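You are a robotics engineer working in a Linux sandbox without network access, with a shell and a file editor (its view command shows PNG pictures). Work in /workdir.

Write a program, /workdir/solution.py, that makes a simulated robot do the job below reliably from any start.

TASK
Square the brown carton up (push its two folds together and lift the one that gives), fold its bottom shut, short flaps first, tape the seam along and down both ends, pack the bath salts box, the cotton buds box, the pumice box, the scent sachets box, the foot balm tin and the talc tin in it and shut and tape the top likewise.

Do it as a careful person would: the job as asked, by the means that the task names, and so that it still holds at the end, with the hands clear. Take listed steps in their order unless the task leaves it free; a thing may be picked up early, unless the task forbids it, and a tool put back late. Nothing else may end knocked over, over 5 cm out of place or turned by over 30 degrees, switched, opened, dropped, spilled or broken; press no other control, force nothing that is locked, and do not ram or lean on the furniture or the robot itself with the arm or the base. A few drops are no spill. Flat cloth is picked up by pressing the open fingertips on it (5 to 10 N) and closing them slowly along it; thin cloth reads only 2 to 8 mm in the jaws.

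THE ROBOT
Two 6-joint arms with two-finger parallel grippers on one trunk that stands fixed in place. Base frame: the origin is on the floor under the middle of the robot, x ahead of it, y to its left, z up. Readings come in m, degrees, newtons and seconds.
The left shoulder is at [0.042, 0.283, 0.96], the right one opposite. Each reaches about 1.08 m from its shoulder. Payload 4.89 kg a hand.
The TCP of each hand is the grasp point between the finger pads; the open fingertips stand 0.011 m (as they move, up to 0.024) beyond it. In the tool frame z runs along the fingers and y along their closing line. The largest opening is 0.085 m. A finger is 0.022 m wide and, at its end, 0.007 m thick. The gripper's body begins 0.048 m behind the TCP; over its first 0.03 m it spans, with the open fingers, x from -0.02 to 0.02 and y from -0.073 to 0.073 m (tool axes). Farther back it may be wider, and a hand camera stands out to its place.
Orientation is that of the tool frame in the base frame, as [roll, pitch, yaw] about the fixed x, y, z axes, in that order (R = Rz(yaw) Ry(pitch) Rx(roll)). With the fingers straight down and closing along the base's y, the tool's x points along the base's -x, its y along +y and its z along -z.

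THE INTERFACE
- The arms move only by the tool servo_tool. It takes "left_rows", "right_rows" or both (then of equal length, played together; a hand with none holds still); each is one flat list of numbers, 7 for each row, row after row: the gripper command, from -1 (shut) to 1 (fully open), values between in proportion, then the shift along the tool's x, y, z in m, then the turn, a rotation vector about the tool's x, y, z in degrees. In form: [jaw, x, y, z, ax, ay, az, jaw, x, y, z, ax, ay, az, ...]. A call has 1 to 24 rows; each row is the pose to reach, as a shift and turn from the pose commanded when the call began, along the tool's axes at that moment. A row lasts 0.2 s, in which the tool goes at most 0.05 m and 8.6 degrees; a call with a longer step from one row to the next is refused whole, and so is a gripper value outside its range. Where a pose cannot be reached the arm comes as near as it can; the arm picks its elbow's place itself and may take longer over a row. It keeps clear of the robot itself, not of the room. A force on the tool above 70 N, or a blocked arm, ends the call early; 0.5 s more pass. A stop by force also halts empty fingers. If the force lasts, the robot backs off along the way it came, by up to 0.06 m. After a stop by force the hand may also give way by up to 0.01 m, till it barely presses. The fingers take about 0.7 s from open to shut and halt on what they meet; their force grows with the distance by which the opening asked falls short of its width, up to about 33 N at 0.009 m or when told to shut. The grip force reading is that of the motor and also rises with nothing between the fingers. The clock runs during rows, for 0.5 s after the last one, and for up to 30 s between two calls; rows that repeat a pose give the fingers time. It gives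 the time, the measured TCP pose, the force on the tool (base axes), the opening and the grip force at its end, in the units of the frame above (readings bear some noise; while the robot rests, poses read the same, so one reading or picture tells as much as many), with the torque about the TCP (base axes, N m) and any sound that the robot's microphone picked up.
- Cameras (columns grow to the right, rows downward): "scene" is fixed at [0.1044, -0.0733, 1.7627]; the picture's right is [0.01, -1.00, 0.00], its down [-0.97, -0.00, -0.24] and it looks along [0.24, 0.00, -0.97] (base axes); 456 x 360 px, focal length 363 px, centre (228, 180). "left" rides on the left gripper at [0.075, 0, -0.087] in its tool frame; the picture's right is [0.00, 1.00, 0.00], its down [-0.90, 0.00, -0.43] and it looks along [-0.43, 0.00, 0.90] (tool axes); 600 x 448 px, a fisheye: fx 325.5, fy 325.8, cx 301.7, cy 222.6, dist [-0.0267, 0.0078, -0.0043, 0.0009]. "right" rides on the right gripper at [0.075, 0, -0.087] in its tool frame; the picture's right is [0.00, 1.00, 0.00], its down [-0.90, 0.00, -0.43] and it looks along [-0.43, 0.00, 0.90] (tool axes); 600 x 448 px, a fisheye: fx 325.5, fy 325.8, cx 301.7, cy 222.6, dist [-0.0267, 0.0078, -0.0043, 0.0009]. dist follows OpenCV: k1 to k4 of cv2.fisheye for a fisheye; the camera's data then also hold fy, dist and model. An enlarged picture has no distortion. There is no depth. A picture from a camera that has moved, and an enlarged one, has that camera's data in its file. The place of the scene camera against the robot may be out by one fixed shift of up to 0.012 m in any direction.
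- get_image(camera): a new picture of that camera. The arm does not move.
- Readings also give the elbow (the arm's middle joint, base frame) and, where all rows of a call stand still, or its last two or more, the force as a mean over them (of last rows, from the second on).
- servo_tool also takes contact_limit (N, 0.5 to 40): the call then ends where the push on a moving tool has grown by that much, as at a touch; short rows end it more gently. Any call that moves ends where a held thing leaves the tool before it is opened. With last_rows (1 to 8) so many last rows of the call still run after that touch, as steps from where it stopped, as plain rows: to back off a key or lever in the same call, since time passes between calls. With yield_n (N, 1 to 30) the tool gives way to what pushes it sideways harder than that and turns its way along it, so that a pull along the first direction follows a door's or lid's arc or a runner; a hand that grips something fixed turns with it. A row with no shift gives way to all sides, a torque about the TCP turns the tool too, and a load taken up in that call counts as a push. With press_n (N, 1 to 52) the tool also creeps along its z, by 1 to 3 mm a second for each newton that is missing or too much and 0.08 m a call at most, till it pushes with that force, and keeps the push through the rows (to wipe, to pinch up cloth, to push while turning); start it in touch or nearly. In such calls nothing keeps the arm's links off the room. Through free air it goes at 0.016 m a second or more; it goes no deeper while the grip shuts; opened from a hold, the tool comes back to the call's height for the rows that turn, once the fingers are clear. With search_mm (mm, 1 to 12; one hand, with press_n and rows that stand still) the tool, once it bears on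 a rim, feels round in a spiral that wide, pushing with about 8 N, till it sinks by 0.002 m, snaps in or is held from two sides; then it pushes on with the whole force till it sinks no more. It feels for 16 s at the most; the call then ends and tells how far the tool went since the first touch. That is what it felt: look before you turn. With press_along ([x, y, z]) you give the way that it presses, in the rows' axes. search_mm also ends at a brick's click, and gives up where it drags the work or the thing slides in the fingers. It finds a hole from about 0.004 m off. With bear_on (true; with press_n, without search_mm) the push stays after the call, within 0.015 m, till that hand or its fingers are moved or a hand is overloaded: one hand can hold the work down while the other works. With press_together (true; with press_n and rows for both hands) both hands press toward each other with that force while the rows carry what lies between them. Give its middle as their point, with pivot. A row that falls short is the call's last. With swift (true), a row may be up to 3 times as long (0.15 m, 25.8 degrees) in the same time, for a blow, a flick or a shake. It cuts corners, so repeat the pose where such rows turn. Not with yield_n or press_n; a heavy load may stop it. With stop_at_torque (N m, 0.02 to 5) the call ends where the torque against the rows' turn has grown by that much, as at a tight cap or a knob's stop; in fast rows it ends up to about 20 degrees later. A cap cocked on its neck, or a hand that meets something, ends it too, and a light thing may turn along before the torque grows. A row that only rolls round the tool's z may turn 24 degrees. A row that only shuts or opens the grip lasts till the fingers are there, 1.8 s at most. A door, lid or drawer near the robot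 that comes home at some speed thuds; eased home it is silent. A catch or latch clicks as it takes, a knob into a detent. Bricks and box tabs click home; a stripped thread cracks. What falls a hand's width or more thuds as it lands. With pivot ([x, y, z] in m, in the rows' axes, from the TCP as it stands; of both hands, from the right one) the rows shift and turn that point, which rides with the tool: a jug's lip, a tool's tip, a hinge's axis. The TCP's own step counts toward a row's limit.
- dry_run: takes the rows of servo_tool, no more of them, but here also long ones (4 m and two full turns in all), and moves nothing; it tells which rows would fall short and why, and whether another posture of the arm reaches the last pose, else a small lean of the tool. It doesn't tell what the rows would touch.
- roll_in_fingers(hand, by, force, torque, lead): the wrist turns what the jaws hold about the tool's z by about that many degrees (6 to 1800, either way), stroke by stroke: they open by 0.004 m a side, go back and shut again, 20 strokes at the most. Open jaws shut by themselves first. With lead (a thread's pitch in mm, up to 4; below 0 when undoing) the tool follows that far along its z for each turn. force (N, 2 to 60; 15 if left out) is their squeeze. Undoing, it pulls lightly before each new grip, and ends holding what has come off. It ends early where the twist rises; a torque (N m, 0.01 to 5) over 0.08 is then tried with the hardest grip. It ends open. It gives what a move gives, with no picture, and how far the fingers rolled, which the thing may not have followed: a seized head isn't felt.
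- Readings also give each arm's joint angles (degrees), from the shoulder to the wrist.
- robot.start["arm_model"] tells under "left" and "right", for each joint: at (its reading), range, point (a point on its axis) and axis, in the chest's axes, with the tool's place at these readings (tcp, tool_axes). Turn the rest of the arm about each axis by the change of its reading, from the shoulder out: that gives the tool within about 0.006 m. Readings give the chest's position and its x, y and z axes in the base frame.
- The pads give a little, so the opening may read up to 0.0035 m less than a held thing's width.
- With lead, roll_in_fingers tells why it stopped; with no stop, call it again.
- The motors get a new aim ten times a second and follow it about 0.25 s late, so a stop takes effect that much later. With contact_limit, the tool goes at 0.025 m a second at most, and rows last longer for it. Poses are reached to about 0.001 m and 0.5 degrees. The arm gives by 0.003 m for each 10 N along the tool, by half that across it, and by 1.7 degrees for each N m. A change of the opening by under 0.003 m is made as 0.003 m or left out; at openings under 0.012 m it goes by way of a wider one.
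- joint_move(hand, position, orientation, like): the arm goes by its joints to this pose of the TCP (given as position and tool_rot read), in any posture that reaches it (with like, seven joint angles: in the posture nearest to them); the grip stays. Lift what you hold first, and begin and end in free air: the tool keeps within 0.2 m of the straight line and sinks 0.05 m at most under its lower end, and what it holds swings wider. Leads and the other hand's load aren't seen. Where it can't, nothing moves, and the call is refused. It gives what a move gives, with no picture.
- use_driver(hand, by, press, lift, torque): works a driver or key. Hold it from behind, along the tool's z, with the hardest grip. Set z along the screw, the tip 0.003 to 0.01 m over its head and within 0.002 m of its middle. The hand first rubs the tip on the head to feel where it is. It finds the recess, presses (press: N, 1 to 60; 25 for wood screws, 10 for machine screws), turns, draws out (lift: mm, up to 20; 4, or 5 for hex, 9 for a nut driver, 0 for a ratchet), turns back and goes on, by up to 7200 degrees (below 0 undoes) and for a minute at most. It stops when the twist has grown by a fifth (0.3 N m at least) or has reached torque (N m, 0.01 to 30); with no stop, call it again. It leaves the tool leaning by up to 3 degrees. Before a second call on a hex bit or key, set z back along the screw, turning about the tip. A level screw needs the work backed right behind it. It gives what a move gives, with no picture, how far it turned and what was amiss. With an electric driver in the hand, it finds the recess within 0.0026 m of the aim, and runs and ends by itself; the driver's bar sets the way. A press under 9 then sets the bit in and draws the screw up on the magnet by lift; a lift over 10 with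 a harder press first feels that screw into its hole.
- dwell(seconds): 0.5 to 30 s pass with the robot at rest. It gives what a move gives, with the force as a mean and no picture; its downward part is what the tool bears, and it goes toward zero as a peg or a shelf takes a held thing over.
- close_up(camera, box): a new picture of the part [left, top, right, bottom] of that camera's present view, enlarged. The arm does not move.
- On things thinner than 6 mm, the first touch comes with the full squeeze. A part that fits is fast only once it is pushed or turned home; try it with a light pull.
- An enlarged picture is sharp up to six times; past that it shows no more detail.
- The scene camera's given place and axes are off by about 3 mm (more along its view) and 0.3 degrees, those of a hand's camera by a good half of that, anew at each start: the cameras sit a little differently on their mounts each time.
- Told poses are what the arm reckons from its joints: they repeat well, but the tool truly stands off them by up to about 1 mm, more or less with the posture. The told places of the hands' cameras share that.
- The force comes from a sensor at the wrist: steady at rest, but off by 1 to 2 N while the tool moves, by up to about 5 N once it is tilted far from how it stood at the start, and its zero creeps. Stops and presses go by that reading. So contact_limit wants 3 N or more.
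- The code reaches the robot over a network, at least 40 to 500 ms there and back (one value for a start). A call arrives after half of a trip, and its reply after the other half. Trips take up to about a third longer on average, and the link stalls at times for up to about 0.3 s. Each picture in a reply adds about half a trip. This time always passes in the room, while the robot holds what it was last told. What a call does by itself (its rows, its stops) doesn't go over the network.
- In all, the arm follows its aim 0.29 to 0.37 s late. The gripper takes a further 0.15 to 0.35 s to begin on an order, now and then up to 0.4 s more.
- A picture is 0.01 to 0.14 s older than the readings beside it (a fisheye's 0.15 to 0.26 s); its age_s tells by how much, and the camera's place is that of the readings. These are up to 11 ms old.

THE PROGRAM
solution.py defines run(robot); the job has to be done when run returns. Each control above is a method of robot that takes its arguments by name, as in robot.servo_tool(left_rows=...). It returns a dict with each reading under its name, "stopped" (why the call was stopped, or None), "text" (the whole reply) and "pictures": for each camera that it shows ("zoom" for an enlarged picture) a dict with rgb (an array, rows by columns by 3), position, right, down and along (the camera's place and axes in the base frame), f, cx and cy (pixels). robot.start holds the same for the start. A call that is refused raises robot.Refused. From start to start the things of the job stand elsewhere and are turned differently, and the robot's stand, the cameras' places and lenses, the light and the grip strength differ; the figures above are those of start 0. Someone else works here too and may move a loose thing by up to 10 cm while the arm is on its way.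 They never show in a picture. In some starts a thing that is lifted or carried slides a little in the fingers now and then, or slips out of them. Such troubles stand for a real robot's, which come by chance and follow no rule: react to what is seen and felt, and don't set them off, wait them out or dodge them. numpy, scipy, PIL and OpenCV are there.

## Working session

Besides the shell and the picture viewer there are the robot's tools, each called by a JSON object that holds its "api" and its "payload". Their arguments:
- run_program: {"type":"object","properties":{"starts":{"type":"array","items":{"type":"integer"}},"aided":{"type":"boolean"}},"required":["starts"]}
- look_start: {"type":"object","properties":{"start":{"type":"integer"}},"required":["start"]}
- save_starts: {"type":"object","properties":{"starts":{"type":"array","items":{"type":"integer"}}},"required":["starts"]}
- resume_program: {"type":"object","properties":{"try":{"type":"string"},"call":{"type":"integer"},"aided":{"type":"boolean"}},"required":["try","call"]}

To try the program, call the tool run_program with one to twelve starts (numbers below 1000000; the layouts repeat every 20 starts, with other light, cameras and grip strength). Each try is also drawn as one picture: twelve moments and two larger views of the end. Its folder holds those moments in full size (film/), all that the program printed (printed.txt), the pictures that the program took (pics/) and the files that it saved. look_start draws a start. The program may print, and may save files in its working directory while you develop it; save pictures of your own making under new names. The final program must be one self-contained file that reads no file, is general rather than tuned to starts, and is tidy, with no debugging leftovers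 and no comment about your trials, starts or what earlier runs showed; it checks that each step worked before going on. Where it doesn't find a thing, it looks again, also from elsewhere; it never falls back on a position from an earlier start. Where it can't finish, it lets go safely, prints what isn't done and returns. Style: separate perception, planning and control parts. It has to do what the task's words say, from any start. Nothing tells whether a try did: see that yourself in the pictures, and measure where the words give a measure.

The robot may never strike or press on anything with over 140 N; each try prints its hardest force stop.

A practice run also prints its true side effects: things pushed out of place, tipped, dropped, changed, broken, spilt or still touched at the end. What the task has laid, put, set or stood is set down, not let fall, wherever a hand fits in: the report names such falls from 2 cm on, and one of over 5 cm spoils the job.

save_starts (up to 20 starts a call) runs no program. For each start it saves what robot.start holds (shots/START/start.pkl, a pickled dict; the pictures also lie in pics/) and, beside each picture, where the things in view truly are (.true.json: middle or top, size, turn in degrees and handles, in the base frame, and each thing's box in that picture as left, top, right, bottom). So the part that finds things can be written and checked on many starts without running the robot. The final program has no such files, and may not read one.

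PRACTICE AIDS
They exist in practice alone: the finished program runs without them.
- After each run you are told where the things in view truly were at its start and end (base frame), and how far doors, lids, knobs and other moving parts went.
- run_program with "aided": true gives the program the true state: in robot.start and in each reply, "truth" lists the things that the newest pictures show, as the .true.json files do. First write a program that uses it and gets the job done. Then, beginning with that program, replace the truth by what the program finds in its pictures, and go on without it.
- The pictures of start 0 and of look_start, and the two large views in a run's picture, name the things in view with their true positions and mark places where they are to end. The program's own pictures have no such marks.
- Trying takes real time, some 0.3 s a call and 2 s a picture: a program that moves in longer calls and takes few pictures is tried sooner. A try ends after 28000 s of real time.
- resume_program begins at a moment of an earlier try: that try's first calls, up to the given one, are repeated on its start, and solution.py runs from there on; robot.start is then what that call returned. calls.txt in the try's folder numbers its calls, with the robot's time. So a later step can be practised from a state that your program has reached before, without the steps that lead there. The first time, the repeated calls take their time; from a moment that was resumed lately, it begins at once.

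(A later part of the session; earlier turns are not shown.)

```bash
cd /workdir && ls && wc -l src/*.py dev/*.py tmp/*.py
```

```text
__pycache__
dev
last.sh
lg.sh
mk.sh
pics
runs
shots
solution.py
src
start0
tmp
tools_montage.py
   78 src/s1_geom.py
  109 src/s2_things.py
  242 src/s3_see.py
  134 src/s4_arm.py
  147 src/s5_moves.py
   96 dev/base.py
   16 dev/e1.py
   26 dev/e10.py
   22 dev/e11.py
   25 dev/e12.py
   32 dev/e13.py
   35 dev/e14.py
   20 dev/e15.py
   46 dev/e16.py
   15 dev/e17.py
   26 dev/e2.py
   25 dev/e3.py
   19 dev/e4.py
   27 dev/e5.py
   11 dev/e6.py
    9 dev/e7.py
   17 dev/e8.py
   42 dev/e9.py
   12 dev/fl.py
   14 dev/gun.py
   45 dev/kin.py
   53 dev/sq.py
    6 dev/tp.py
   39 dev/vis.py
    4 tmp/P.py
    7 tmp/a.py
   23 tmp/col.py
   25 tmp/ex2.py
   31 tmp/ex3.py
   39 tmp/ex4.py
   23 tmp/ex5.py
   50 tmp/ex6.py
   58 tmp/explore.py
    3 tmp/lib.py
   16 tmp/pt.py
   15 tmp/pt1.py
    6 tmp/t.py
 1688 total
```

```bash
cd /workdir && cat src/s1_geom.py src/s2_things.py
```

```text
"""Square up a flat carton, shut and tape its bottom, pack six goods, shut and tape its top.

Parts: geometry, the things, perception, planning (arm model, hand poses, choices) and control.
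Lengths are in metres, angles in degrees, forces in newtons. A pose is a 4 x 4 matrix.
"""
from collections import namedtuple
from itertools import permutations, product

import cv2
import numpy as np
from scipy.spatial.transform import Rotation

# ======================================================================================
# Geometry
# ======================================================================================

X, Y, Z = np.eye(3)
HANDS = ("left", "right")


def unit(v):
    return v / np.linalg.norm(v, axis=-1, keepdims=True)


def sin(degrees):
    return np.sin(np.radians(degrees))


def cos(degrees):
    return np.cos(np.radians(degrees))


def pose(position=(0, 0, 0), axes=np.eye(3)):
    result = np.zeros(np.shape(axes)[:-2] + (4, 4))
    result[..., :3, :3], result[..., :3, 3], result[..., 3, 3] = axes, position, 1
    return result


def turned(axis, degrees):
    return pose(axes=Rotation.from_rotvec(np.radians(degrees) * axis).as_matrix())


def placed(x, y, z, yaw):
    return pose((x, y, z)) @ turned(Z, yaw)


def yaw_of(frame):
    return np.degrees(np.arctan2(frame[1, 0], frame[0, 0]))


def apply(frame, points):
    return np.asarray(points) @ np.swapaxes(frame[..., :3, :3], -1, -2) + frame[..., None, :3, 3]


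def difference(start, end):
    """Shift and rotation vector that lead from one pose to another, in the axes of the first."""
    step = np.linalg.inv(start) @ end
    return step[..., :3, 3], Rotation.from_matrix(step[..., :3, :3]).as_rotvec(degrees=True)


def blend(start, end, share):
    shift, spin = difference(start, end)
    return start @ pose(shift * share, Rotation.from_rotvec(spin * share, degrees=True).as_matrix())


def apart(first, second):
    """Distance and angle between two poses."""
    return tuple(np.linalg.norm(part, axis=-1) for part in difference(first, second))


def stages(*marks):
    """Rows that run evenly through marks, each given as (number of rows to get there, values...)."""
    rows = [np.array(marks[0][1:], float)]
    for count, *values in marks[1:]:
        rows += list(np.linspace(rows[-1], values, count + 1)[1:])
    return rows


# ======================================================================================
# The things
# ======================================================================================

Box = namedtuple("Box", "frame half")
Colour = namedtuple("Colour", "hue depth glossy")    # depth: the saturation that counts in full
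BROWN, RED, DARK = Colour(36, 0.19, False), Colour(3, 0.25, False), Colour(None, 0, False)

# The packing board. Its frame has x away from the robot.
BOARD_Z = 0.748
BOARD_HALF = np.array([0.17, 0.43])

# The carton, measured between its creases. Flat, its frame has the fold that gives at +x.
HALF_LENGTH, HALF_WIDTH, HALF_HEIGHT = 0.11, 0.075, 0.051
FLAP, CARD = 0.076, 0.003
SHORT_DROP = 0.004      # the short flaps hinge this much nearer to the middle than the long ones
SPRING_BACK = 0.57      # a crease keeps this share of its greatest bend
FLAT_HALF = np.array([HALF_LENGTH + HALF_WIDTH, HALF_HEIGHT + FLAP])

# The tape gun lies on its side. Its frame has x from the handle to the head and z up.
GUN_HALF = np.array([0.154, 0.063, 0.029])
GUN_GRIP = np.array([-0.042, -0.0165, 0.0])
GUN_ROLL = np.array([0.036, 0.011, 0.0])
GUN_ROLLER, ROLLER_RADIUS = np.array([0.1412, -0.0497, 0.0]), 0.012
HANDLE_WIDTH = 0.022

# The goods. Their frames lie in the middle of their bases, with x along their lengths.
Good = namedtuple("Good", "size round colour")
GOODS = {
    "bath salts box": Good(np.array([0.078, 0.050, 0.036]), False, Colour(277, 0.11, True)),
    "cotton buds box": Good(np.array([0.072, 0.046, 0.032]), False, Colour(176, 0.14, True)),
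    "pumice box": Good(np.array([0.070, 0.044, 0.028]), False, Colour(33, 0.22, True)),
    "scent sachets box": Good(np.array([0.064, 0.048, 0.030]), False, Colour(352, 0.09, True)),
    "foot balm tin": Good(np.array([0.050, 0.050, 0.030]), True, Colour(118, 0.15, True)),
    "talc tin": Good(np.array([0.044, 0.044, 0.038]), True, Colour(213, 0.15, True)),
}

# A hand fits into the carton only along its centre line, so the goods go there in three stacks.
STACKS = {-0.0640: ("bath salts box", "pumice box"),
          0.0025: ("talc tin", "foot balm tin"),
          0.0665: ("cotton buds box", "scent sachets box")}


class Carton(namedtuple("Carton", "x y yaw skew roll top bottom")):
    """The opened carton: its place, how far it is out of square, and how it is rolled about the seam.

    roll is 0 when upright; top and bottom tell how far the short and the long flaps are folded in.
    """

    def height(self):
        """Height of its middle over the board."""
        if self.roll % 180:
            return CARD + HALF_WIDTH * cos(self.skew)
        under = self.top if self.roll % 360 else self.bottom
        return HALF_HEIGHT + max(CARD, FLAP * cos(under[1]) - 0.001)

    def frame(self):
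        """An upright frame at its middle, with x along the seam toward the right hand's end."""
        return placed(self.x, self.y, BOARD_Z + self.height(), self.yaw)

    def mouth(self):
        """The same frame, raised to the creases of the upper long flaps."""
        return self.frame() @ pose(HALF_HEIGHT * Z)

    def folded(self, short, long):
        return self._replace(**{"bottom" if self.roll % 360 else "top": (short, long)})

    def faces(self):
        across = turned(Z, self.skew)[:3, 1]
        ends, sides = (HALF_LENGTH + 0.002) * X, (HALF_WIDTH + 0.002) * across
        faces = []
        for kind, middle, half, out in ((0, ends, sides, np.cross(across, Z)), (1, sides, ends, Y)):
            height = HALF_HEIGHT + 0.002 - (0 if kind else SHORT_DROP)
            for side in (1, -1):
                bottom, top = ([side * middle + up * height, side * middle + up * (height + FLAP * cos(flaps[kind]))
                                - side * out * FLAP * sin(flaps[kind])] for up, flaps in ((-Z, self.bottom), (Z, self.top)))
                faces += [(a - half, a + half, b + half, b - half) for a, b in (bottom, top, (bottom[0], top[0]))]
        return apply(self.frame() @ turned(X, self.roll), faces)

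    def box(self):
        return bounds(self.frame(), self.faces())


def bounds(frame, faces):
    """The least box along the axes of a frame that holds some faces."""
    points = apply(np.linalg.inv(frame), faces.reshape(-1, 3))
    return Box(frame @ pose((points.max(0) + points.min(0)) / 2), np.ptp(points, axis=0) / 2)


def prism(middle, half, height, sides=4):
    """The faces of an upright block, or with more sides of a drum, that stands on middle."""
    angles = (np.arange(sides) + 0.5) * 360 / sides
    ring = np.column_stack([cos(angles) * half[0], sin(angles) * half[1], 0 * angles]) / cos(180 / sides)
    following, up = np.roll(ring, 1, 0), height * Z
    return middle + np.concatenate([np.stack([ring, following, following + up, ring + up], 1),
                                    np.stack([ring, following, 0 * ring, 0 * ring], 1) + up])


def good_faces(name):
    good = GOODS[name]
    return prism(0 * Z, good.size / 2, good.size[2], 14 if good.round else 4)


BOARD_FACES = prism(0 * Z, BOARD_HALF, 0.0)
FLAT_FACES = prism(0 * Z, FLAT_HALF, 3 * CARD)
GUN_RED_FACES = np.concatenate([prism(np.array([-0.0895, GUN_GRIP[1], -0.013]), (0.063, 0.0105), 0.026),
                                prism(GUN_ROLL + 0.026 * Z, (0.037, 0.037), 0.0, 14)])
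```

```bash
cd /workdir && cat src/s3_see.py
```

```text
# ======================================================================================
# Perception
# ======================================================================================

CHROMA = np.array([[1, 0], [-0.5, 0.866], [-0.5, -0.866]], np.float32)
COARSE, FINE = (0.04, 0.025, 0.012), (0.012, 0.006, 0.004, 0.004)    # how far edges are sought, round by round
Found = namedtuple("Found", "thing support merit")    # support: the share of its outline that the pictures bear out


class View:
    """A picture with its camera. What the arms hide in it reads as NaN."""

    def __init__(self, picture, balls, board=None):
        self.origin = np.array(picture["position"], float)
        self.axes = Rotation.from_matrix(np.column_stack([picture[axis] for axis in ("right", "down", "along")])).as_matrix()
        self.focal = np.array([picture["f"], picture.get("fy", picture["f"])])
        self.centre = np.array([picture["cx"], picture["cy"]]) - 0.5
        self.warp = picture["dist"] if picture.get("model") == "fisheye" else None
        self.rgb = cv2.GaussianBlur(np.float32(picture["rgb"]), (0, 0), 0.7)
        self.tint, self.grey, self.cache = np.zeros(2, np.float32), 130.0, {}
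        hidden = np.uint8(self.rgb.max(-1) < 12) | self.cover(self.rims(balls))
        self.rgb[cv2.dilate(hidden, np.ones((5, 5), np.uint8)) > 0] = np.nan
        if board is not None:
            self.balance(board)

    def project(self, points):
        local = (points - self.origin) @ self.axes
        if self.warp is None:
            return self.centre + self.focal * local[..., :2] / np.maximum(local[..., 2:], 0.01)
        aside = np.linalg.norm(local[..., :2], axis=-1, keepdims=True) + 1e-9
        angle = np.minimum(np.arctan2(aside, local[..., 2:]), 1.9)
        angle = angle * (1 + sum(k * angle ** (2 * power + 2) for power, k in enumerate(self.warp)))
        return self.centre + self.focal * angle * local[..., :2] / aside

    def rims(self, balls):
        """The outlines of those balls that lie before the camera, as rings of directions."""
        away = balls[:, :3] - self.origin
        distance = np.linalg.norm(away, axis=-1)
        before = (distance > balls[:, 3] + 0.01) & (away @ self.axes[:, 2] > 0.1 * distance)
        ahead, spread = unit(away[before])[:, None], (balls[:, 3] / distance)[before, None, None]
        first, angles = unit(np.cross(ahead, (0.3, 0.9, 0.1))), np.arange(0, 360, 30)[:, None]
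        ring = first * cos(angles) + np.cross(ahead, first) * sin(angles)
        return self.origin + ahead * np.sqrt(1 - spread ** 2) + ring * spread

    def cover(self, polygons):
        mask = np.zeros(self.rgb.shape[:2], np.uint8)
        for polygon in np.int32(np.clip(self.project(polygons), -3000, 3000) * 16):
            cv2.fillPoly(mask, [polygon], 1, shift=4)
        return mask

    def hide(self, faces):
        """Leave out the part of the picture that shows some known thing."""
        self.rgb[cv2.dilate(self.cover(outline(faces).reshape(len(faces), -1, 3)), np.ones((7, 7), np.uint8)) > 0] = np.nan
        self.cache.clear()

    def balance(self, board):
        """Take the grey board as the measure of the light's colour and strength."""
        colours = self.colours(apply(board, grid(BOARD_HALF - 0.01, 0.015))).reshape(-1, 3)
        colours = colours[np.linalg.norm(np.nan_to_num(chroma(colours), nan=1), axis=-1) < 0.08]
        if len(colours) > 30:
            self.tint, self.grey = np.median(chroma(colours), 0), np.median(colours)
            self.cache.clear()

    def colours(self, points):
        return sample(self.rgb, self.project(points))

    def likeness(self, colour):
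        """An image of how much each pixel is of a colour, from 0 to 1; gloss may turn it white."""
        if colour not in self.cache:
            if colour.hue is None:
                value = 1.6 - self.rgb.mean(-1) / 140
            else:
                along, off = np.moveaxis((chroma(self.rgb) - self.tint) @ np.float32(turned(Z, colour.hue)[:2, :2]), -1, 0)
                value = (along - np.abs(off) * (1.5 if colour.glossy else 1.0)) / colour.depth
            if colour.glossy:
                value = np.maximum(value, 0) + np.clip((self.rgb.min(-1) - self.grey - 25) / max(215 - self.grey, 40), 0, 1)
            self.cache[colour] = np.float32(np.clip(value, 0, 1))
        return self.cache[colour]

    def edges(self, points, colour, reach):
        """Seek the thing's edge across the outline of a model, given as points round each face.

        Gives which points were used, their normals in metres for each pixel, and the gaps (NaN: no edge).
        """
        pixels = self.project(points)
        normals = unit(np.gradient(pixels, axis=2)[..., ::-1] * (1, -1) + 1e-9).reshape(-1, 2)
        pixels, mask = pixels.reshape(-1, 2), np.float32(self.cover(points.reshape(len(points), -1, 3)))
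        sides = sample(mask, pixels - 2.5 * normals) - sample(mask, pixels + 2.5 * normals)
        image = self.likeness(colour)
        used = np.flatnonzero((np.abs(np.nan_to_num(sides)) > 0.9) & np.isfinite(sample(image, pixels)))
        if not len(used):
            return used, np.zeros((0, 2)), np.zeros(0)
        normals = normals[used] * np.sign(sides[used])[:, None]
        scale = np.linalg.norm(points.reshape(-1, 3)[used] - self.origin, axis=-1)[:, None] / self.focal[0]
        shares = np.linspace(-1, 1, 41)
        places = pixels[used, None] + (shares * reach / scale)[..., None] * normals[:, None]
        width = (np.maximum(1.5, reach / scale / 20) * normals)[:, None]
        drops = np.nan_to_num(sample(image, places - width) - sample(image, places + width))
        best = np.argmax(drops * (1 - 0.4 * np.abs(shares)), -1)
        strong = drops[np.arange(len(used)), best] > 0.2
        return used, normals * scale, np.where(strong, shares[best] * reach, np.nan)


def chroma(rgb):
    return rgb @ CHROMA / (rgb.sum(-1, keepdims=True) + 12)


def sample(image, pixels):
    places = np.float32(pixels).reshape(-1, pixels.shape[-2], 2)
    values = cv2.remap(image, places, None, cv2.INTER_LINEAR, borderValue=(np.nan,) * 3)
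    return values.reshape(pixels.shape[:-1] + image.shape[2:])


def grid(half, step):
    """Points on a level rectangle round the origin."""
    xs, ys = np.meshgrid(np.arange(-half[0], half[0] + 1e-6, step), np.arange(-half[1], half[1] + 1e-6, step), indexing="ij")
    return np.stack([xs, ys, 0 * xs], -1)


def mean_seen(values, axis=0):
    """The mean of what is not hidden, or NaN."""
    count = np.isfinite(values).sum(axis)
    return np.nansum(values, axis) / np.where(count, count, np.nan)


def outline(faces, count=10):
    shares = np.linspace(0.02, 0.98, count)[:, None]
    return faces[:, :, None] * (1 - shares) + np.roll(faces, -1, 1)[:, :, None] * shares


def fit(views, faces_at, values, colour, reaches):
    """Move a model onto the edges in some pictures. Its values are x, y and any number of angles."""
    values = np.array(values, float)
    steps = np.diag([0.001, 0.001] + [0.5] * (len(values) - 2))
    for reach in reaches:
        points = outline(faces_at(values))
        nudged = np.array([outline(faces_at(values + step)).reshape(-1, 3) for step in steps])
        lengths = np.linalg.norm(np.gradient(points, axis=2), axis=-1).ravel()
        parts = []
        for view in views:
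            used, normals, gaps = view.edges(points, colour, reach)
            motion = view.project(nudged[:, used]) - view.project(points.reshape(-1, 3)[used])
            parts.append(np.column_stack([lengths[used], gaps, (motion * normals).sum(-1).T]))
        parts = np.concatenate(parts)
        in_view, parts = parts[:, 0].sum(), parts[np.isfinite(parts[:, 1])]
        weights, gaps, slopes = parts[:, 0], parts[:, 1], parts[:, 2:]
        change, left = np.zeros(len(values)), 0 * gaps
        for _ in range(4):
            weighted = slopes * (weights / (1 + (4 * left / reach) ** 2))[:, None]
            change = np.linalg.solve(weighted.T @ slopes + 2e-9 * np.eye(len(values)), weighted.T @ gaps)
            left = gaps - slopes @ change
        values += change @ steps
    met = weights[np.abs(left) < 0.001 + 0.3 * reach].sum()
    return Found(values, met / (in_view + 0.03), met - (in_view - met) / 2)


def best_fit(views, faces_at, starts, colour):
    """Fit roughly from each of the starts, then finely from the best of them."""
    if len(starts) > 1:
        rough = sorted((fit(views, faces_at, start, colour, COARSE) for start in starts), key=lambda found: -found.merit)
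        starts = [found.thing for found in rough[:4]]
    return max((fit(views, faces_at, start, colour, FINE) for start in starts), key=lambda found: found.merit)


def find_rigid(views, faces, colour, frames):
    """Find a rigid thing on the board, beginning at some likely frames."""
    level = frames[0][2, 3]

    def frame_at(values):
        return placed(values[0], values[1], level, values[2])

    found = best_fit(views, lambda values: apply(frame_at(values), faces), [(*f[:2, 3], yaw_of(f)) for f in frames], colour)
    return found._replace(thing=frame_at(found.thing))


def densest(views, colour, area, half, size):
    """The place in a level area where the pictures show most of a colour over a patch of some size."""
    step = size / 12
    points = apply(area, grid(half, step))
    plain = colour._replace(glossy=False)
    share = np.nan_to_num(mean_seen([sample(view.likeness(plain), view.project(points)) for view in views]))
    share = cv2.blur(np.float32(share) ** 2, (12, 12), borderType=cv2.BORDER_CONSTANT)
    return points[np.unravel_index(np.argmax(share), share.shape)]


def around(frame, alongs=(0,), acrosses=(0,), yaws=(0,)):
    return [frame @ placed(x, y, 0, yaw) for x, y, yaw in product(alongs, acrosses, yaws)]


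def search_flat(views):
    """The flat carton anywhere before the robot, not yet knowing which fold gives."""
    place = densest(views, BROWN, pose((0.6, 0.1, BOARD_Z)), (0.45, 0.65), 0.22)
    return find_rigid(views, FLAT_FACES, BROWN, around(pose(place), (-0.04, 0.04), (-0.04, 0.04), range(0, 180, 30)))


def giving_fold_ahead(views, flat):
    """Turn the flat carton's frame so that the slots between the upper flaps lie at its +x."""
    def darkness(x):
        points = [[(x + shift, side * y, 3 * CARD) for y in np.linspace(0.062, 0.118, 12)]
                  for shift in np.linspace(-0.012, 0.012, 25) for side in (1, -1)]
        lines = np.array([np.nan_to_num(view.colours(apply(flat, points)).mean(-1), nan=np.inf) for view in views])
        lines = np.median(lines, -1).reshape(len(views), -1, 2)
        usual = np.median(lines, 1)
        return np.sum(1 - lines.min(1)[np.isfinite(usual)] / usual[np.isfinite(usual)])

    slot = HALF_LENGTH - HALF_WIDTH
    return flat if darkness(slot) >= darkness(-slot) else flat @ turned(Z, 180)


def find_board(views, flat):
    """The dark board under the flat carton."""
    guess = flat @ turned(Z, 90 if flat[0, 1] > 0 else -90)
    return find_rigid(views, BOARD_FACES, DARK, around(guess, (-0.05, 0, 0.05), np.arange(-0.18, 0.19, 0.06), (-12, 0, 12)))


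def search_gun(views, board):
    level = board @ pose(GUN_HALF[2] * Z)
    hub = densest(views, RED, level @ pose(0.026 * Z), BOARD_HALF + 0.05, 0.055)
    frames = [placed(hub[0], hub[1], level[2, 3], yaw) @ pose(-GUN_ROLL) for yaw in range(0, 360, 20)]
    return find_rigid(views, GUN_RED_FACES, RED, frames)


def search_good(views, board, name):
    good = GOODS[name]
    place = densest(views, good.colour, board @ pose(good.size[2] * Z), BOARD_HALF + 0.02, good.size[1])
    frames = around(pose((place[0], place[1], BOARD_Z)), yaws=(0, 0) if good.round else range(0, 180, 30))
    return find_rigid(views, good_faces(name), good.colour, frames)


def find_carton(views, carton, wide=False):
    """The opened carton near where it is thought to be; its skew is sought while no flap holds it."""
    count = 3 if any(carton.top + carton.bottom) else 4

    def carton_at(values):
        return Carton(*values, *carton[count:])

    shifts = product((-0.1, -0.05, 0, 0.05, 0.1), (-0.1, -0.05, 0, 0.05, 0.1), (-15, 15)) if wide else [(0, 0, 0)] * 2
    starts = [np.add(carton[:count], (*shift, 0)[:count]) for shift in shifts]
    found = best_fit(views, lambda values: carton_at(values).faces(), starts, BROWN)
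    return found._replace(thing=carton_at(found.thing))
```

```bash
cd /workdir && cat src/s4_arm.py src/s5_moves.py
```

```text
# ======================================================================================
# Planning: the arms and what they must keep clear of
# ======================================================================================

SIDE = {"left": 1.0, "right": -1.0}
SHOULDER = {hand: np.array([0.06, 0.42 * side, 0.96]) for hand, side in SIDE.items()}
UPPER_ARM, FOREARM, WRIST_OFFSET, WRIST, HAND_LENGTH = 0.425, 0.3922, 0.1337, 0.100, 0.242
JOINT_LOW = np.array([-165.0, -90, 12, -62, -168, -172])
JOINT_HIGH = np.array([165.0, 108, 160, 269, 168, 172])
LEAST_SWING = 10        # nearer to zero the wrist locks
MOST_OPEN = 0.085
LINK_MARGIN = 0.008     # the robot halts by itself before its links meet
DECK = Box(pose((-0.12, 0, 0.4)), np.array([0.3, 0.7, 0.405]))
TABLE = Box(pose((0.7, 0, BOARD_Z - 0.5)), np.array([1.0, 1.5, 0.5]))


def finger_length(opening):
    """How far the fingertips stand beyond the TCP."""
    return np.interp(opening, [0, 0.0425, 0.051, 0.06, 0.073, MOST_OPEN], [0.0235, 0.0215, 0.0206, 0.0187, 0.0155, 0.011])


def forward(hand, joints):
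    """Tool poses for rows of six joint angles, and the links as (start, end, radius, balls)."""
    side = SIDE[hand]
    pan, lift, elbow, pitch, swing, roll = np.moveaxis(joints, -1, 0)[..., None]
    out, across = X * cos(pan) - side * Y * sin(pan), Y * cos(pan) + side * X * sin(pan)
    upper, fore, wrist = (out * sin(a) + Z * cos(a) for a in (lift, lift + elbow, lift + elbow - pitch + 90))
    inward = -side * across
    shoulder = SHOULDER[hand] + 0 * out
    knee = shoulder + UPPER_ARM * upper
    wrist1 = knee + FOREARM * fore
    wrist2 = wrist1 + WRIST_OFFSET * inward
    wrist3 = wrist2 + WRIST * wrist
    z = inward * cos(swing) + np.cross(across, wrist) * sin(swing)
    x = side * np.cross(z, wrist) * sin(roll) - wrist * cos(roll)
    links = (
        (shoulder, shoulder + 0.158 * inward, 0.06, 5),
        (shoulder + 0.138 * inward, shoulder + 0.138 * inward + 0.4 * upper, 0.05, 12),
        (knee + 0.027 * inward, knee + 0.147 * inward, 0.055, 4),
        (knee + 0.007 * inward + 0.01 * fore, wrist1 + 0.007 * inward, 0.039, 14),
        (wrist1 - 0.013 * inward, wrist1 + 0.127 * inward, 0.041, 6),
        (wrist2 - 0.01 * wrist, wrist2 + 0.11 * wrist, 0.041, 5),
        (wrist3 - 0.02 * z, wrist3 + 0.06 * z, 0.041, 4),
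    )
    return pose(wrist3 + HAND_LENGTH * z, np.stack([x, np.cross(z, x), z], -1)), links


def inverse(hand, tools, bend=1):
    """Joint angles for tool poses, with the elbow up and the wrist bent either way; NaN if out of reach."""
    side, x, z = SIDE[hand], tools[..., :3, 0], tools[..., :3, 2]

    def dot(a, b):
        return (a * b).sum(-1)

    centre = tools[..., :3, 3] - HAND_LENGTH * z - SHOULDER[hand]
    with np.errstate(invalid="ignore", divide="ignore"):
        heading = np.arctan2(centre[..., 1], centre[..., 0])
        heading = heading + side * np.arcsin(WRIST_OFFSET / np.linalg.norm(centre[..., :2], axis=-1))
        out = X * np.cos(heading)[..., None] + Y * np.sin(heading)[..., None]
        across = np.cross(Z, out)
        wrist = bend * unit(np.cross(z, across))
        reach, rise = dot(centre - WRIST * wrist, out), (centre - WRIST * wrist)[..., 2]
        elbow = np.arccos((reach ** 2 + rise ** 2 - UPPER_ARM ** 2 - FOREARM ** 2) / (2 * UPPER_ARM * FOREARM))
        lift = np.arctan2(reach, rise) - np.arctan2(FOREARM * np.sin(elbow), UPPER_ARM + FOREARM * np.cos(elbow))
        pitch = lift + elbow + np.pi / 2 - np.arctan2(dot(wrist, out), wrist[..., 2])
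        swing = bend * np.arccos(-side * dot(across, z))
        roll = np.arctan2(side * dot(np.cross(z, wrist), x), -dot(wrist, x))
        joints = np.degrees(np.stack([-side * heading, lift, elbow, pitch, swing, roll], -1))
        joints[..., 3] = (joints[..., 3] + 76.5) % 360 - 76.5
    return joints


def hand_balls(opening):
    """Balls (x, y, z, radius in tool axes) that cover a hand; the last twelve are its fingers."""
    half, tip = opening / 2, finger_length(opening)
    knuckle = np.array([np.interp(opening, [0, 0.05], [0.054, 0.061]), np.interp(opening, [0, 0.05, MOST_OPEN], [-0.066, -0.079, -0.089])])
    link = np.linspace(knuckle, (half + 0.023, tip - 0.051), 3)
    balls = [(0, 0, -0.16, 0.039), (0, 0, -0.125, 0.039), (0.08, 0, -0.1, 0.021), (0.052, 0, -0.117, 0.01),
             (-0.04, 0, -0.095, 0.018), (-0.04, 0, -0.112, 0.018), (0, 0.02, -0.078, 0.021), (0, -0.02, -0.078, 0.021)]
    balls += [(x, side * y, z, 0.008) for x in (-0.008, 0.008) for side in (1, -1) for y, z in link]
    balls += [(x, side * (half + y), tip - back, r) for x in (-0.005, 0.005) for side in (1, -1)
              for y, back, r in ((0.0065, 0.034, 0.007), (0.0065, 0.019, 0.007), (0.004, 0.005, 0.005))]
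    return np.array(balls)


def box_distance(points, box):
    over = np.abs(apply(np.linalg.inv(box.frame), points)) - box.half
    return np.linalg.norm(np.maximum(over, 0), axis=-1) + np.minimum(over.max(-1), 0)


def ball_gap(first, second):
    """Least gap between two sets of balls, for each row of them."""
    a, b = first[..., :3], second[..., :3]
    square = (a * a).sum(-1)[..., None] + (b * b).sum(-1)[..., None, :] - 2 * a @ np.swapaxes(b, -1, -2)
    return (np.sqrt(np.maximum(square, 0)) - first[..., 3:] - second[..., None, :, 3]).min((-1, -2))


class Arm:
    """One arm in a number of postures, as balls. A load is given as balls in the tool's axes."""

    def __init__(self, hand, joints, opening, load=None):
        slack = np.minimum(joints - JOINT_LOW, JOINT_HIGH - joints).min(-1)
        self.slack = np.nan_to_num(np.minimum(slack, np.abs(joints[..., 4]) - LEAST_SWING), nan=-90)
        tools, links = forward(hand, np.nan_to_num(joints))
        self.links = np.concatenate([
            np.insert(np.moveaxis(np.linspace(start, end, count), 0, -2), 3, radius + LINK_MARGIN, -1)
            for start, end, radius, count in links], -2)

        def carried(balls):
            points = apply(tools, balls[:, :3])
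            return np.concatenate([points, np.broadcast_to(balls[:, 3:], points.shape[:-1] + (1,))], -1)

        hand_part = carried(hand_balls(opening))
        self.body, self.fingers = hand_part[..., :-12, :], hand_part[..., -12:, :]
        self.load = carried(np.zeros((0, 4)) if load is None else load)
        self.end = np.concatenate([hand_part, self.load], -2)

    def own_room(self):
        """Clearance from itself and the deck; a degree left in a joint counts as two millimetres."""
        moving = np.concatenate([self.links[..., 17:, :], self.end], -2)
        return np.minimum.reduce([
            self.slack * 0.002,
            ball_gap(self.end, self.links[..., :35, :]) + LINK_MARGIN,
            ball_gap(self.links[..., 35:, :], self.links[..., :13, :]),
            (box_distance(moving[..., :3], DECK) - moving[..., 3]).min(-1)])

    def room_among(self, boxes, parts=("links", "end")):
        balls = np.concatenate([getattr(self, part) for part in parts], -2)
        return np.minimum.reduce([(box_distance(balls[..., :3], box) - balls[..., 3]).min(-1) for box in boxes])

    def room_from(self, other):
        return ball_gap(*(np.concatenate([arm.links, arm.end], -2).astype(np.float32) for arm in (self, other)))


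# ======================================================================================
# Planning: the hand poses of each step, in the frame of the thing worked on
# ======================================================================================

Key = namedtuple("Key", "tool opening")


def fingertips(point, back, camera_side, opening):
    """The hand with the middle of its fingertips at point, its wrist toward back."""
    z = -unit(back)
    x = unit(camera_side - z * (camera_side @ z))
    return Key(pose(point - z * finger_length(opening), np.column_stack([x, np.cross(z, x), z])), opening)


def within(frame, keys):
    return [Key(frame @ key.tool, key.opening) for key in keys]


def moved(key, shift=0 * Z, opening=None):
    return Key(pose(shift) @ key.tool, key.opening if opening is None else opening)


def squaring(long_angle, short_angle, squeeze):
    """Hands at the fold that gives (at +x of the flat carton) and at the other fold.

    The two lower panels stand at the given angles to the board, hinged at the crease between them.
    """
    crease = np.array([HALF_WIDTH - HALF_LENGTH, 0, CARD])
    giving = crease + 2 * HALF_LENGTH * (X * cos(long_angle) + Z * sin(long_angle))
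    other = crease + 2 * HALF_WIDTH * (Z * sin(short_angle) - X * cos(short_angle))
    outward = unit(giving - other) * (CARD * sin((long_angle + short_angle) / 2) - squeeze)
    keys = []
    for fold, side, lean, below in ((giving + outward, 1, short_angle, 0.0025), (other - outward, -1, long_angle, 0.0015)):
        lean = max(0.0, lean - 70)
        back, out = Z * cos(lean) + side * X * sin(lean), side * X * cos(lean) - Z * sin(lean)
        keys.append(fingertips(fold + 0.011 * out - below * back, back, out, 0.051))
    return keys


SQUARING = stages((0, 2, 0, 0.0035), (4, 10, 0, 0.003), (6, 22, 0, 0.001), (4, 30, 5, 0.001), (5, 33, 20, 0.001),
                  (7, 35, 40, 0.001), (4, 38, 52, 0.001), (6, 42, 68, 0.001), (6, 45, 85, 0.001), (2, 46, 89, 0.001))
LOWERING = stages((0, 46, 89, 0.001), (7, 38, 70, 0.001), (9, 20, 70, 0.001), (7, 6, 72, 0.001), (2, 3, 66, 0))

Clasp = namedtuple("Clasp", "roll left_camera right_camera")


def clasp(style, gap, skew=0.0):
    """Both hands on the middles of the end walls, in a frame at the carton's middle."""
    keys = []
    for out, camera in ((-X, style.left_camera), (X, style.right_camera)):
        up = turned(X, style.roll)[:3, 2]
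        lean = 38 if camera > 0 else 48
        back, under = out * sin(lean) + up * cos(lean), out * cos(lean) - up * sin(lean)
        key = fingertips(out * (CARD + gap) + 0.011 * under, back, camera * under, 0.055)
        keys.append(Key(pose(out * HALF_LENGTH) @ turned(Y, skew) @ key.tool, key.opening))
    return keys


def quarter_turn(start, end, sense, share, lift=0.0):
    """The carton's middle on its way between two resting frames, rolling a quarter about its x."""
    angle = 90 * share
    frame = blend(start, end, share)
    frame[2, 3] = BOARD_Z + (start[2, 3] - BOARD_Z) * cos(angle) + (end[2, 3] - BOARD_Z) * sin(angle) + lift
    return frame @ turned(X, sense * angle)


# The poses below are given in the carton's mouth frame: x along the seam from the left hand's
# end to the right hand's, the origin midway between the creases of the upper long flaps.

def short_flaps(angle, gap=0.0, skew=0.0):
    """Both hands on the outer faces of the short flaps, folded in by angle."""
    keys = []
    for end in (-X, X):
        out = turned(Z, skew)[:3, :3] @ end
        along, normal = Z * cos(angle) - out * sin(angle), out * cos(angle) + Z * sin(angle)
        back, side = Z * cos(25) + out * sin(25), out * cos(25) - Z * sin(25)
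        point = end * HALF_LENGTH - SHORT_DROP * Z + 0.062 * along + normal * (CARD / 2 + gap + 0.011 * abs(side @ normal))
        keys.append(fingertips(point, back, side, 0.0595))
    return keys


Closing = namedtuple("Closing", "first keep_camera push_camera travel")


def keep_short_flaps(style, height):
    """The open right hand on both short flaps, beside the way of the first long flap."""
    return fingertips(-0.022 * style.first * Y + height * Z, Z, style.keep_camera * Y, MOST_OPEN)


def pinch_long_flap(style, angle, away=0.0, opening=0.0):
    """The left hand on the end of the first long flap."""
    out = style.first * Y
    along, normal = Z * cos(angle) - out * sin(angle), out * cos(angle) + Z * sin(angle)
    back = along * cos(60) - X * sin(60)
    centre = out * HALF_WIDTH + normal * CARD / 2 + 0.061 * along - 0.103 * X + away * back
    return fingertips(centre - finger_length(opening) * back, back, -X, opening)


def push_long_flap(style, angle, gap=0.0, up=0.0):
    """The right hand with one finger behind the second long flap; at the end it bears on both."""
    out = -style.first * Y
    along, normal = Z * cos(angle) - out * sin(angle), out * cos(angle) + Z * sin(angle)
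    point = out * (HALF_WIDTH - 0.02) + 0.055 * along + normal * (CARD + gap) + up * Z + 0.02 * style.travel * X
    return fingertips(point, Z, style.push_camera * X, 0.04)


Brace = namedtuple("Brace", "along across heading lean camera")


def brace(style, height):
    """The right hand's fingertips on the shut flaps, to hold the carton against the gun."""
    out = X * cos(style.heading) + Y * sin(style.heading)
    back, side = Z * cos(style.lean) + out * sin(style.lean), out * cos(style.lean) - Z * sin(style.lean)
    point = style.along * X + style.across * Y + (CARD + height + 0.011 * sin(style.lean)) * Z
    return fingertips(point, back, style.camera * side, 0.021)


GUN_IN_HAND = np.linalg.inv(pose(GUN_GRIP, np.column_stack([-X, Y, -Z])))
GUN_BALLS = np.array([(x, GUN_GRIP[1], 0, 0.017) for x in np.linspace(-0.14, -0.04, 5)]
                     + [(*(GUN_ROLL + 0.028 * (X * cos(a) + Y * sin(a))), 0.032) for a in range(0, 360, 60)]
                     + [(0.1, -0.03, 0, 0.03), (0.128, -0.04, 0, 0.029)])
GIVE_ALONG, GIVE_ACROSS = 0.0003, 0.002    # m/N at the roller, along and across its line to the grip


def gun_load(in_hand):
    return np.column_stack([apply(in_hand, GUN_BALLS[:, :3]), GUN_BALLS[:, 3]])


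def rolling(travel, in_hand, along, height, slope, push_along=0.0, push_down=0.0):
    """The left hand with the gun's roller at a place on the seam's plane, pushing with given forces.

    along runs with the stroke; slope is the angle by which the gun points below that direction.
    """
    ahead = travel * X
    x, y = ahead * cos(slope) - Z * sin(slope), -ahead * sin(slope) - Z * cos(slope)
    gun = pose(ahead * along + Z * height, np.column_stack([x, y, np.cross(x, y)])) @ pose(-GUN_ROLLER)
    lever, push = gun[:3, :3] @ unit(GUN_ROLLER - GUN_GRIP), ahead * push_along - Z * push_down
    give = GIVE_ACROSS * push + (GIVE_ALONG - GIVE_ACROSS) * lever * (lever @ push)
    return Key(pose(give) @ gun @ np.linalg.inv(in_hand), 0.0)


WALL_AT, TOP_AT = HALF_LENGTH + CARD + ROLLER_RADIUS, CARD + ROLLER_RADIUS    # the roller's middle in touch
LEG = 0.056
START_SLOPE, TOP_SLOPE, END_SLOPE = 48, 75, 153
HAND_OVER, TOP_END = -0.05, 0.106
```

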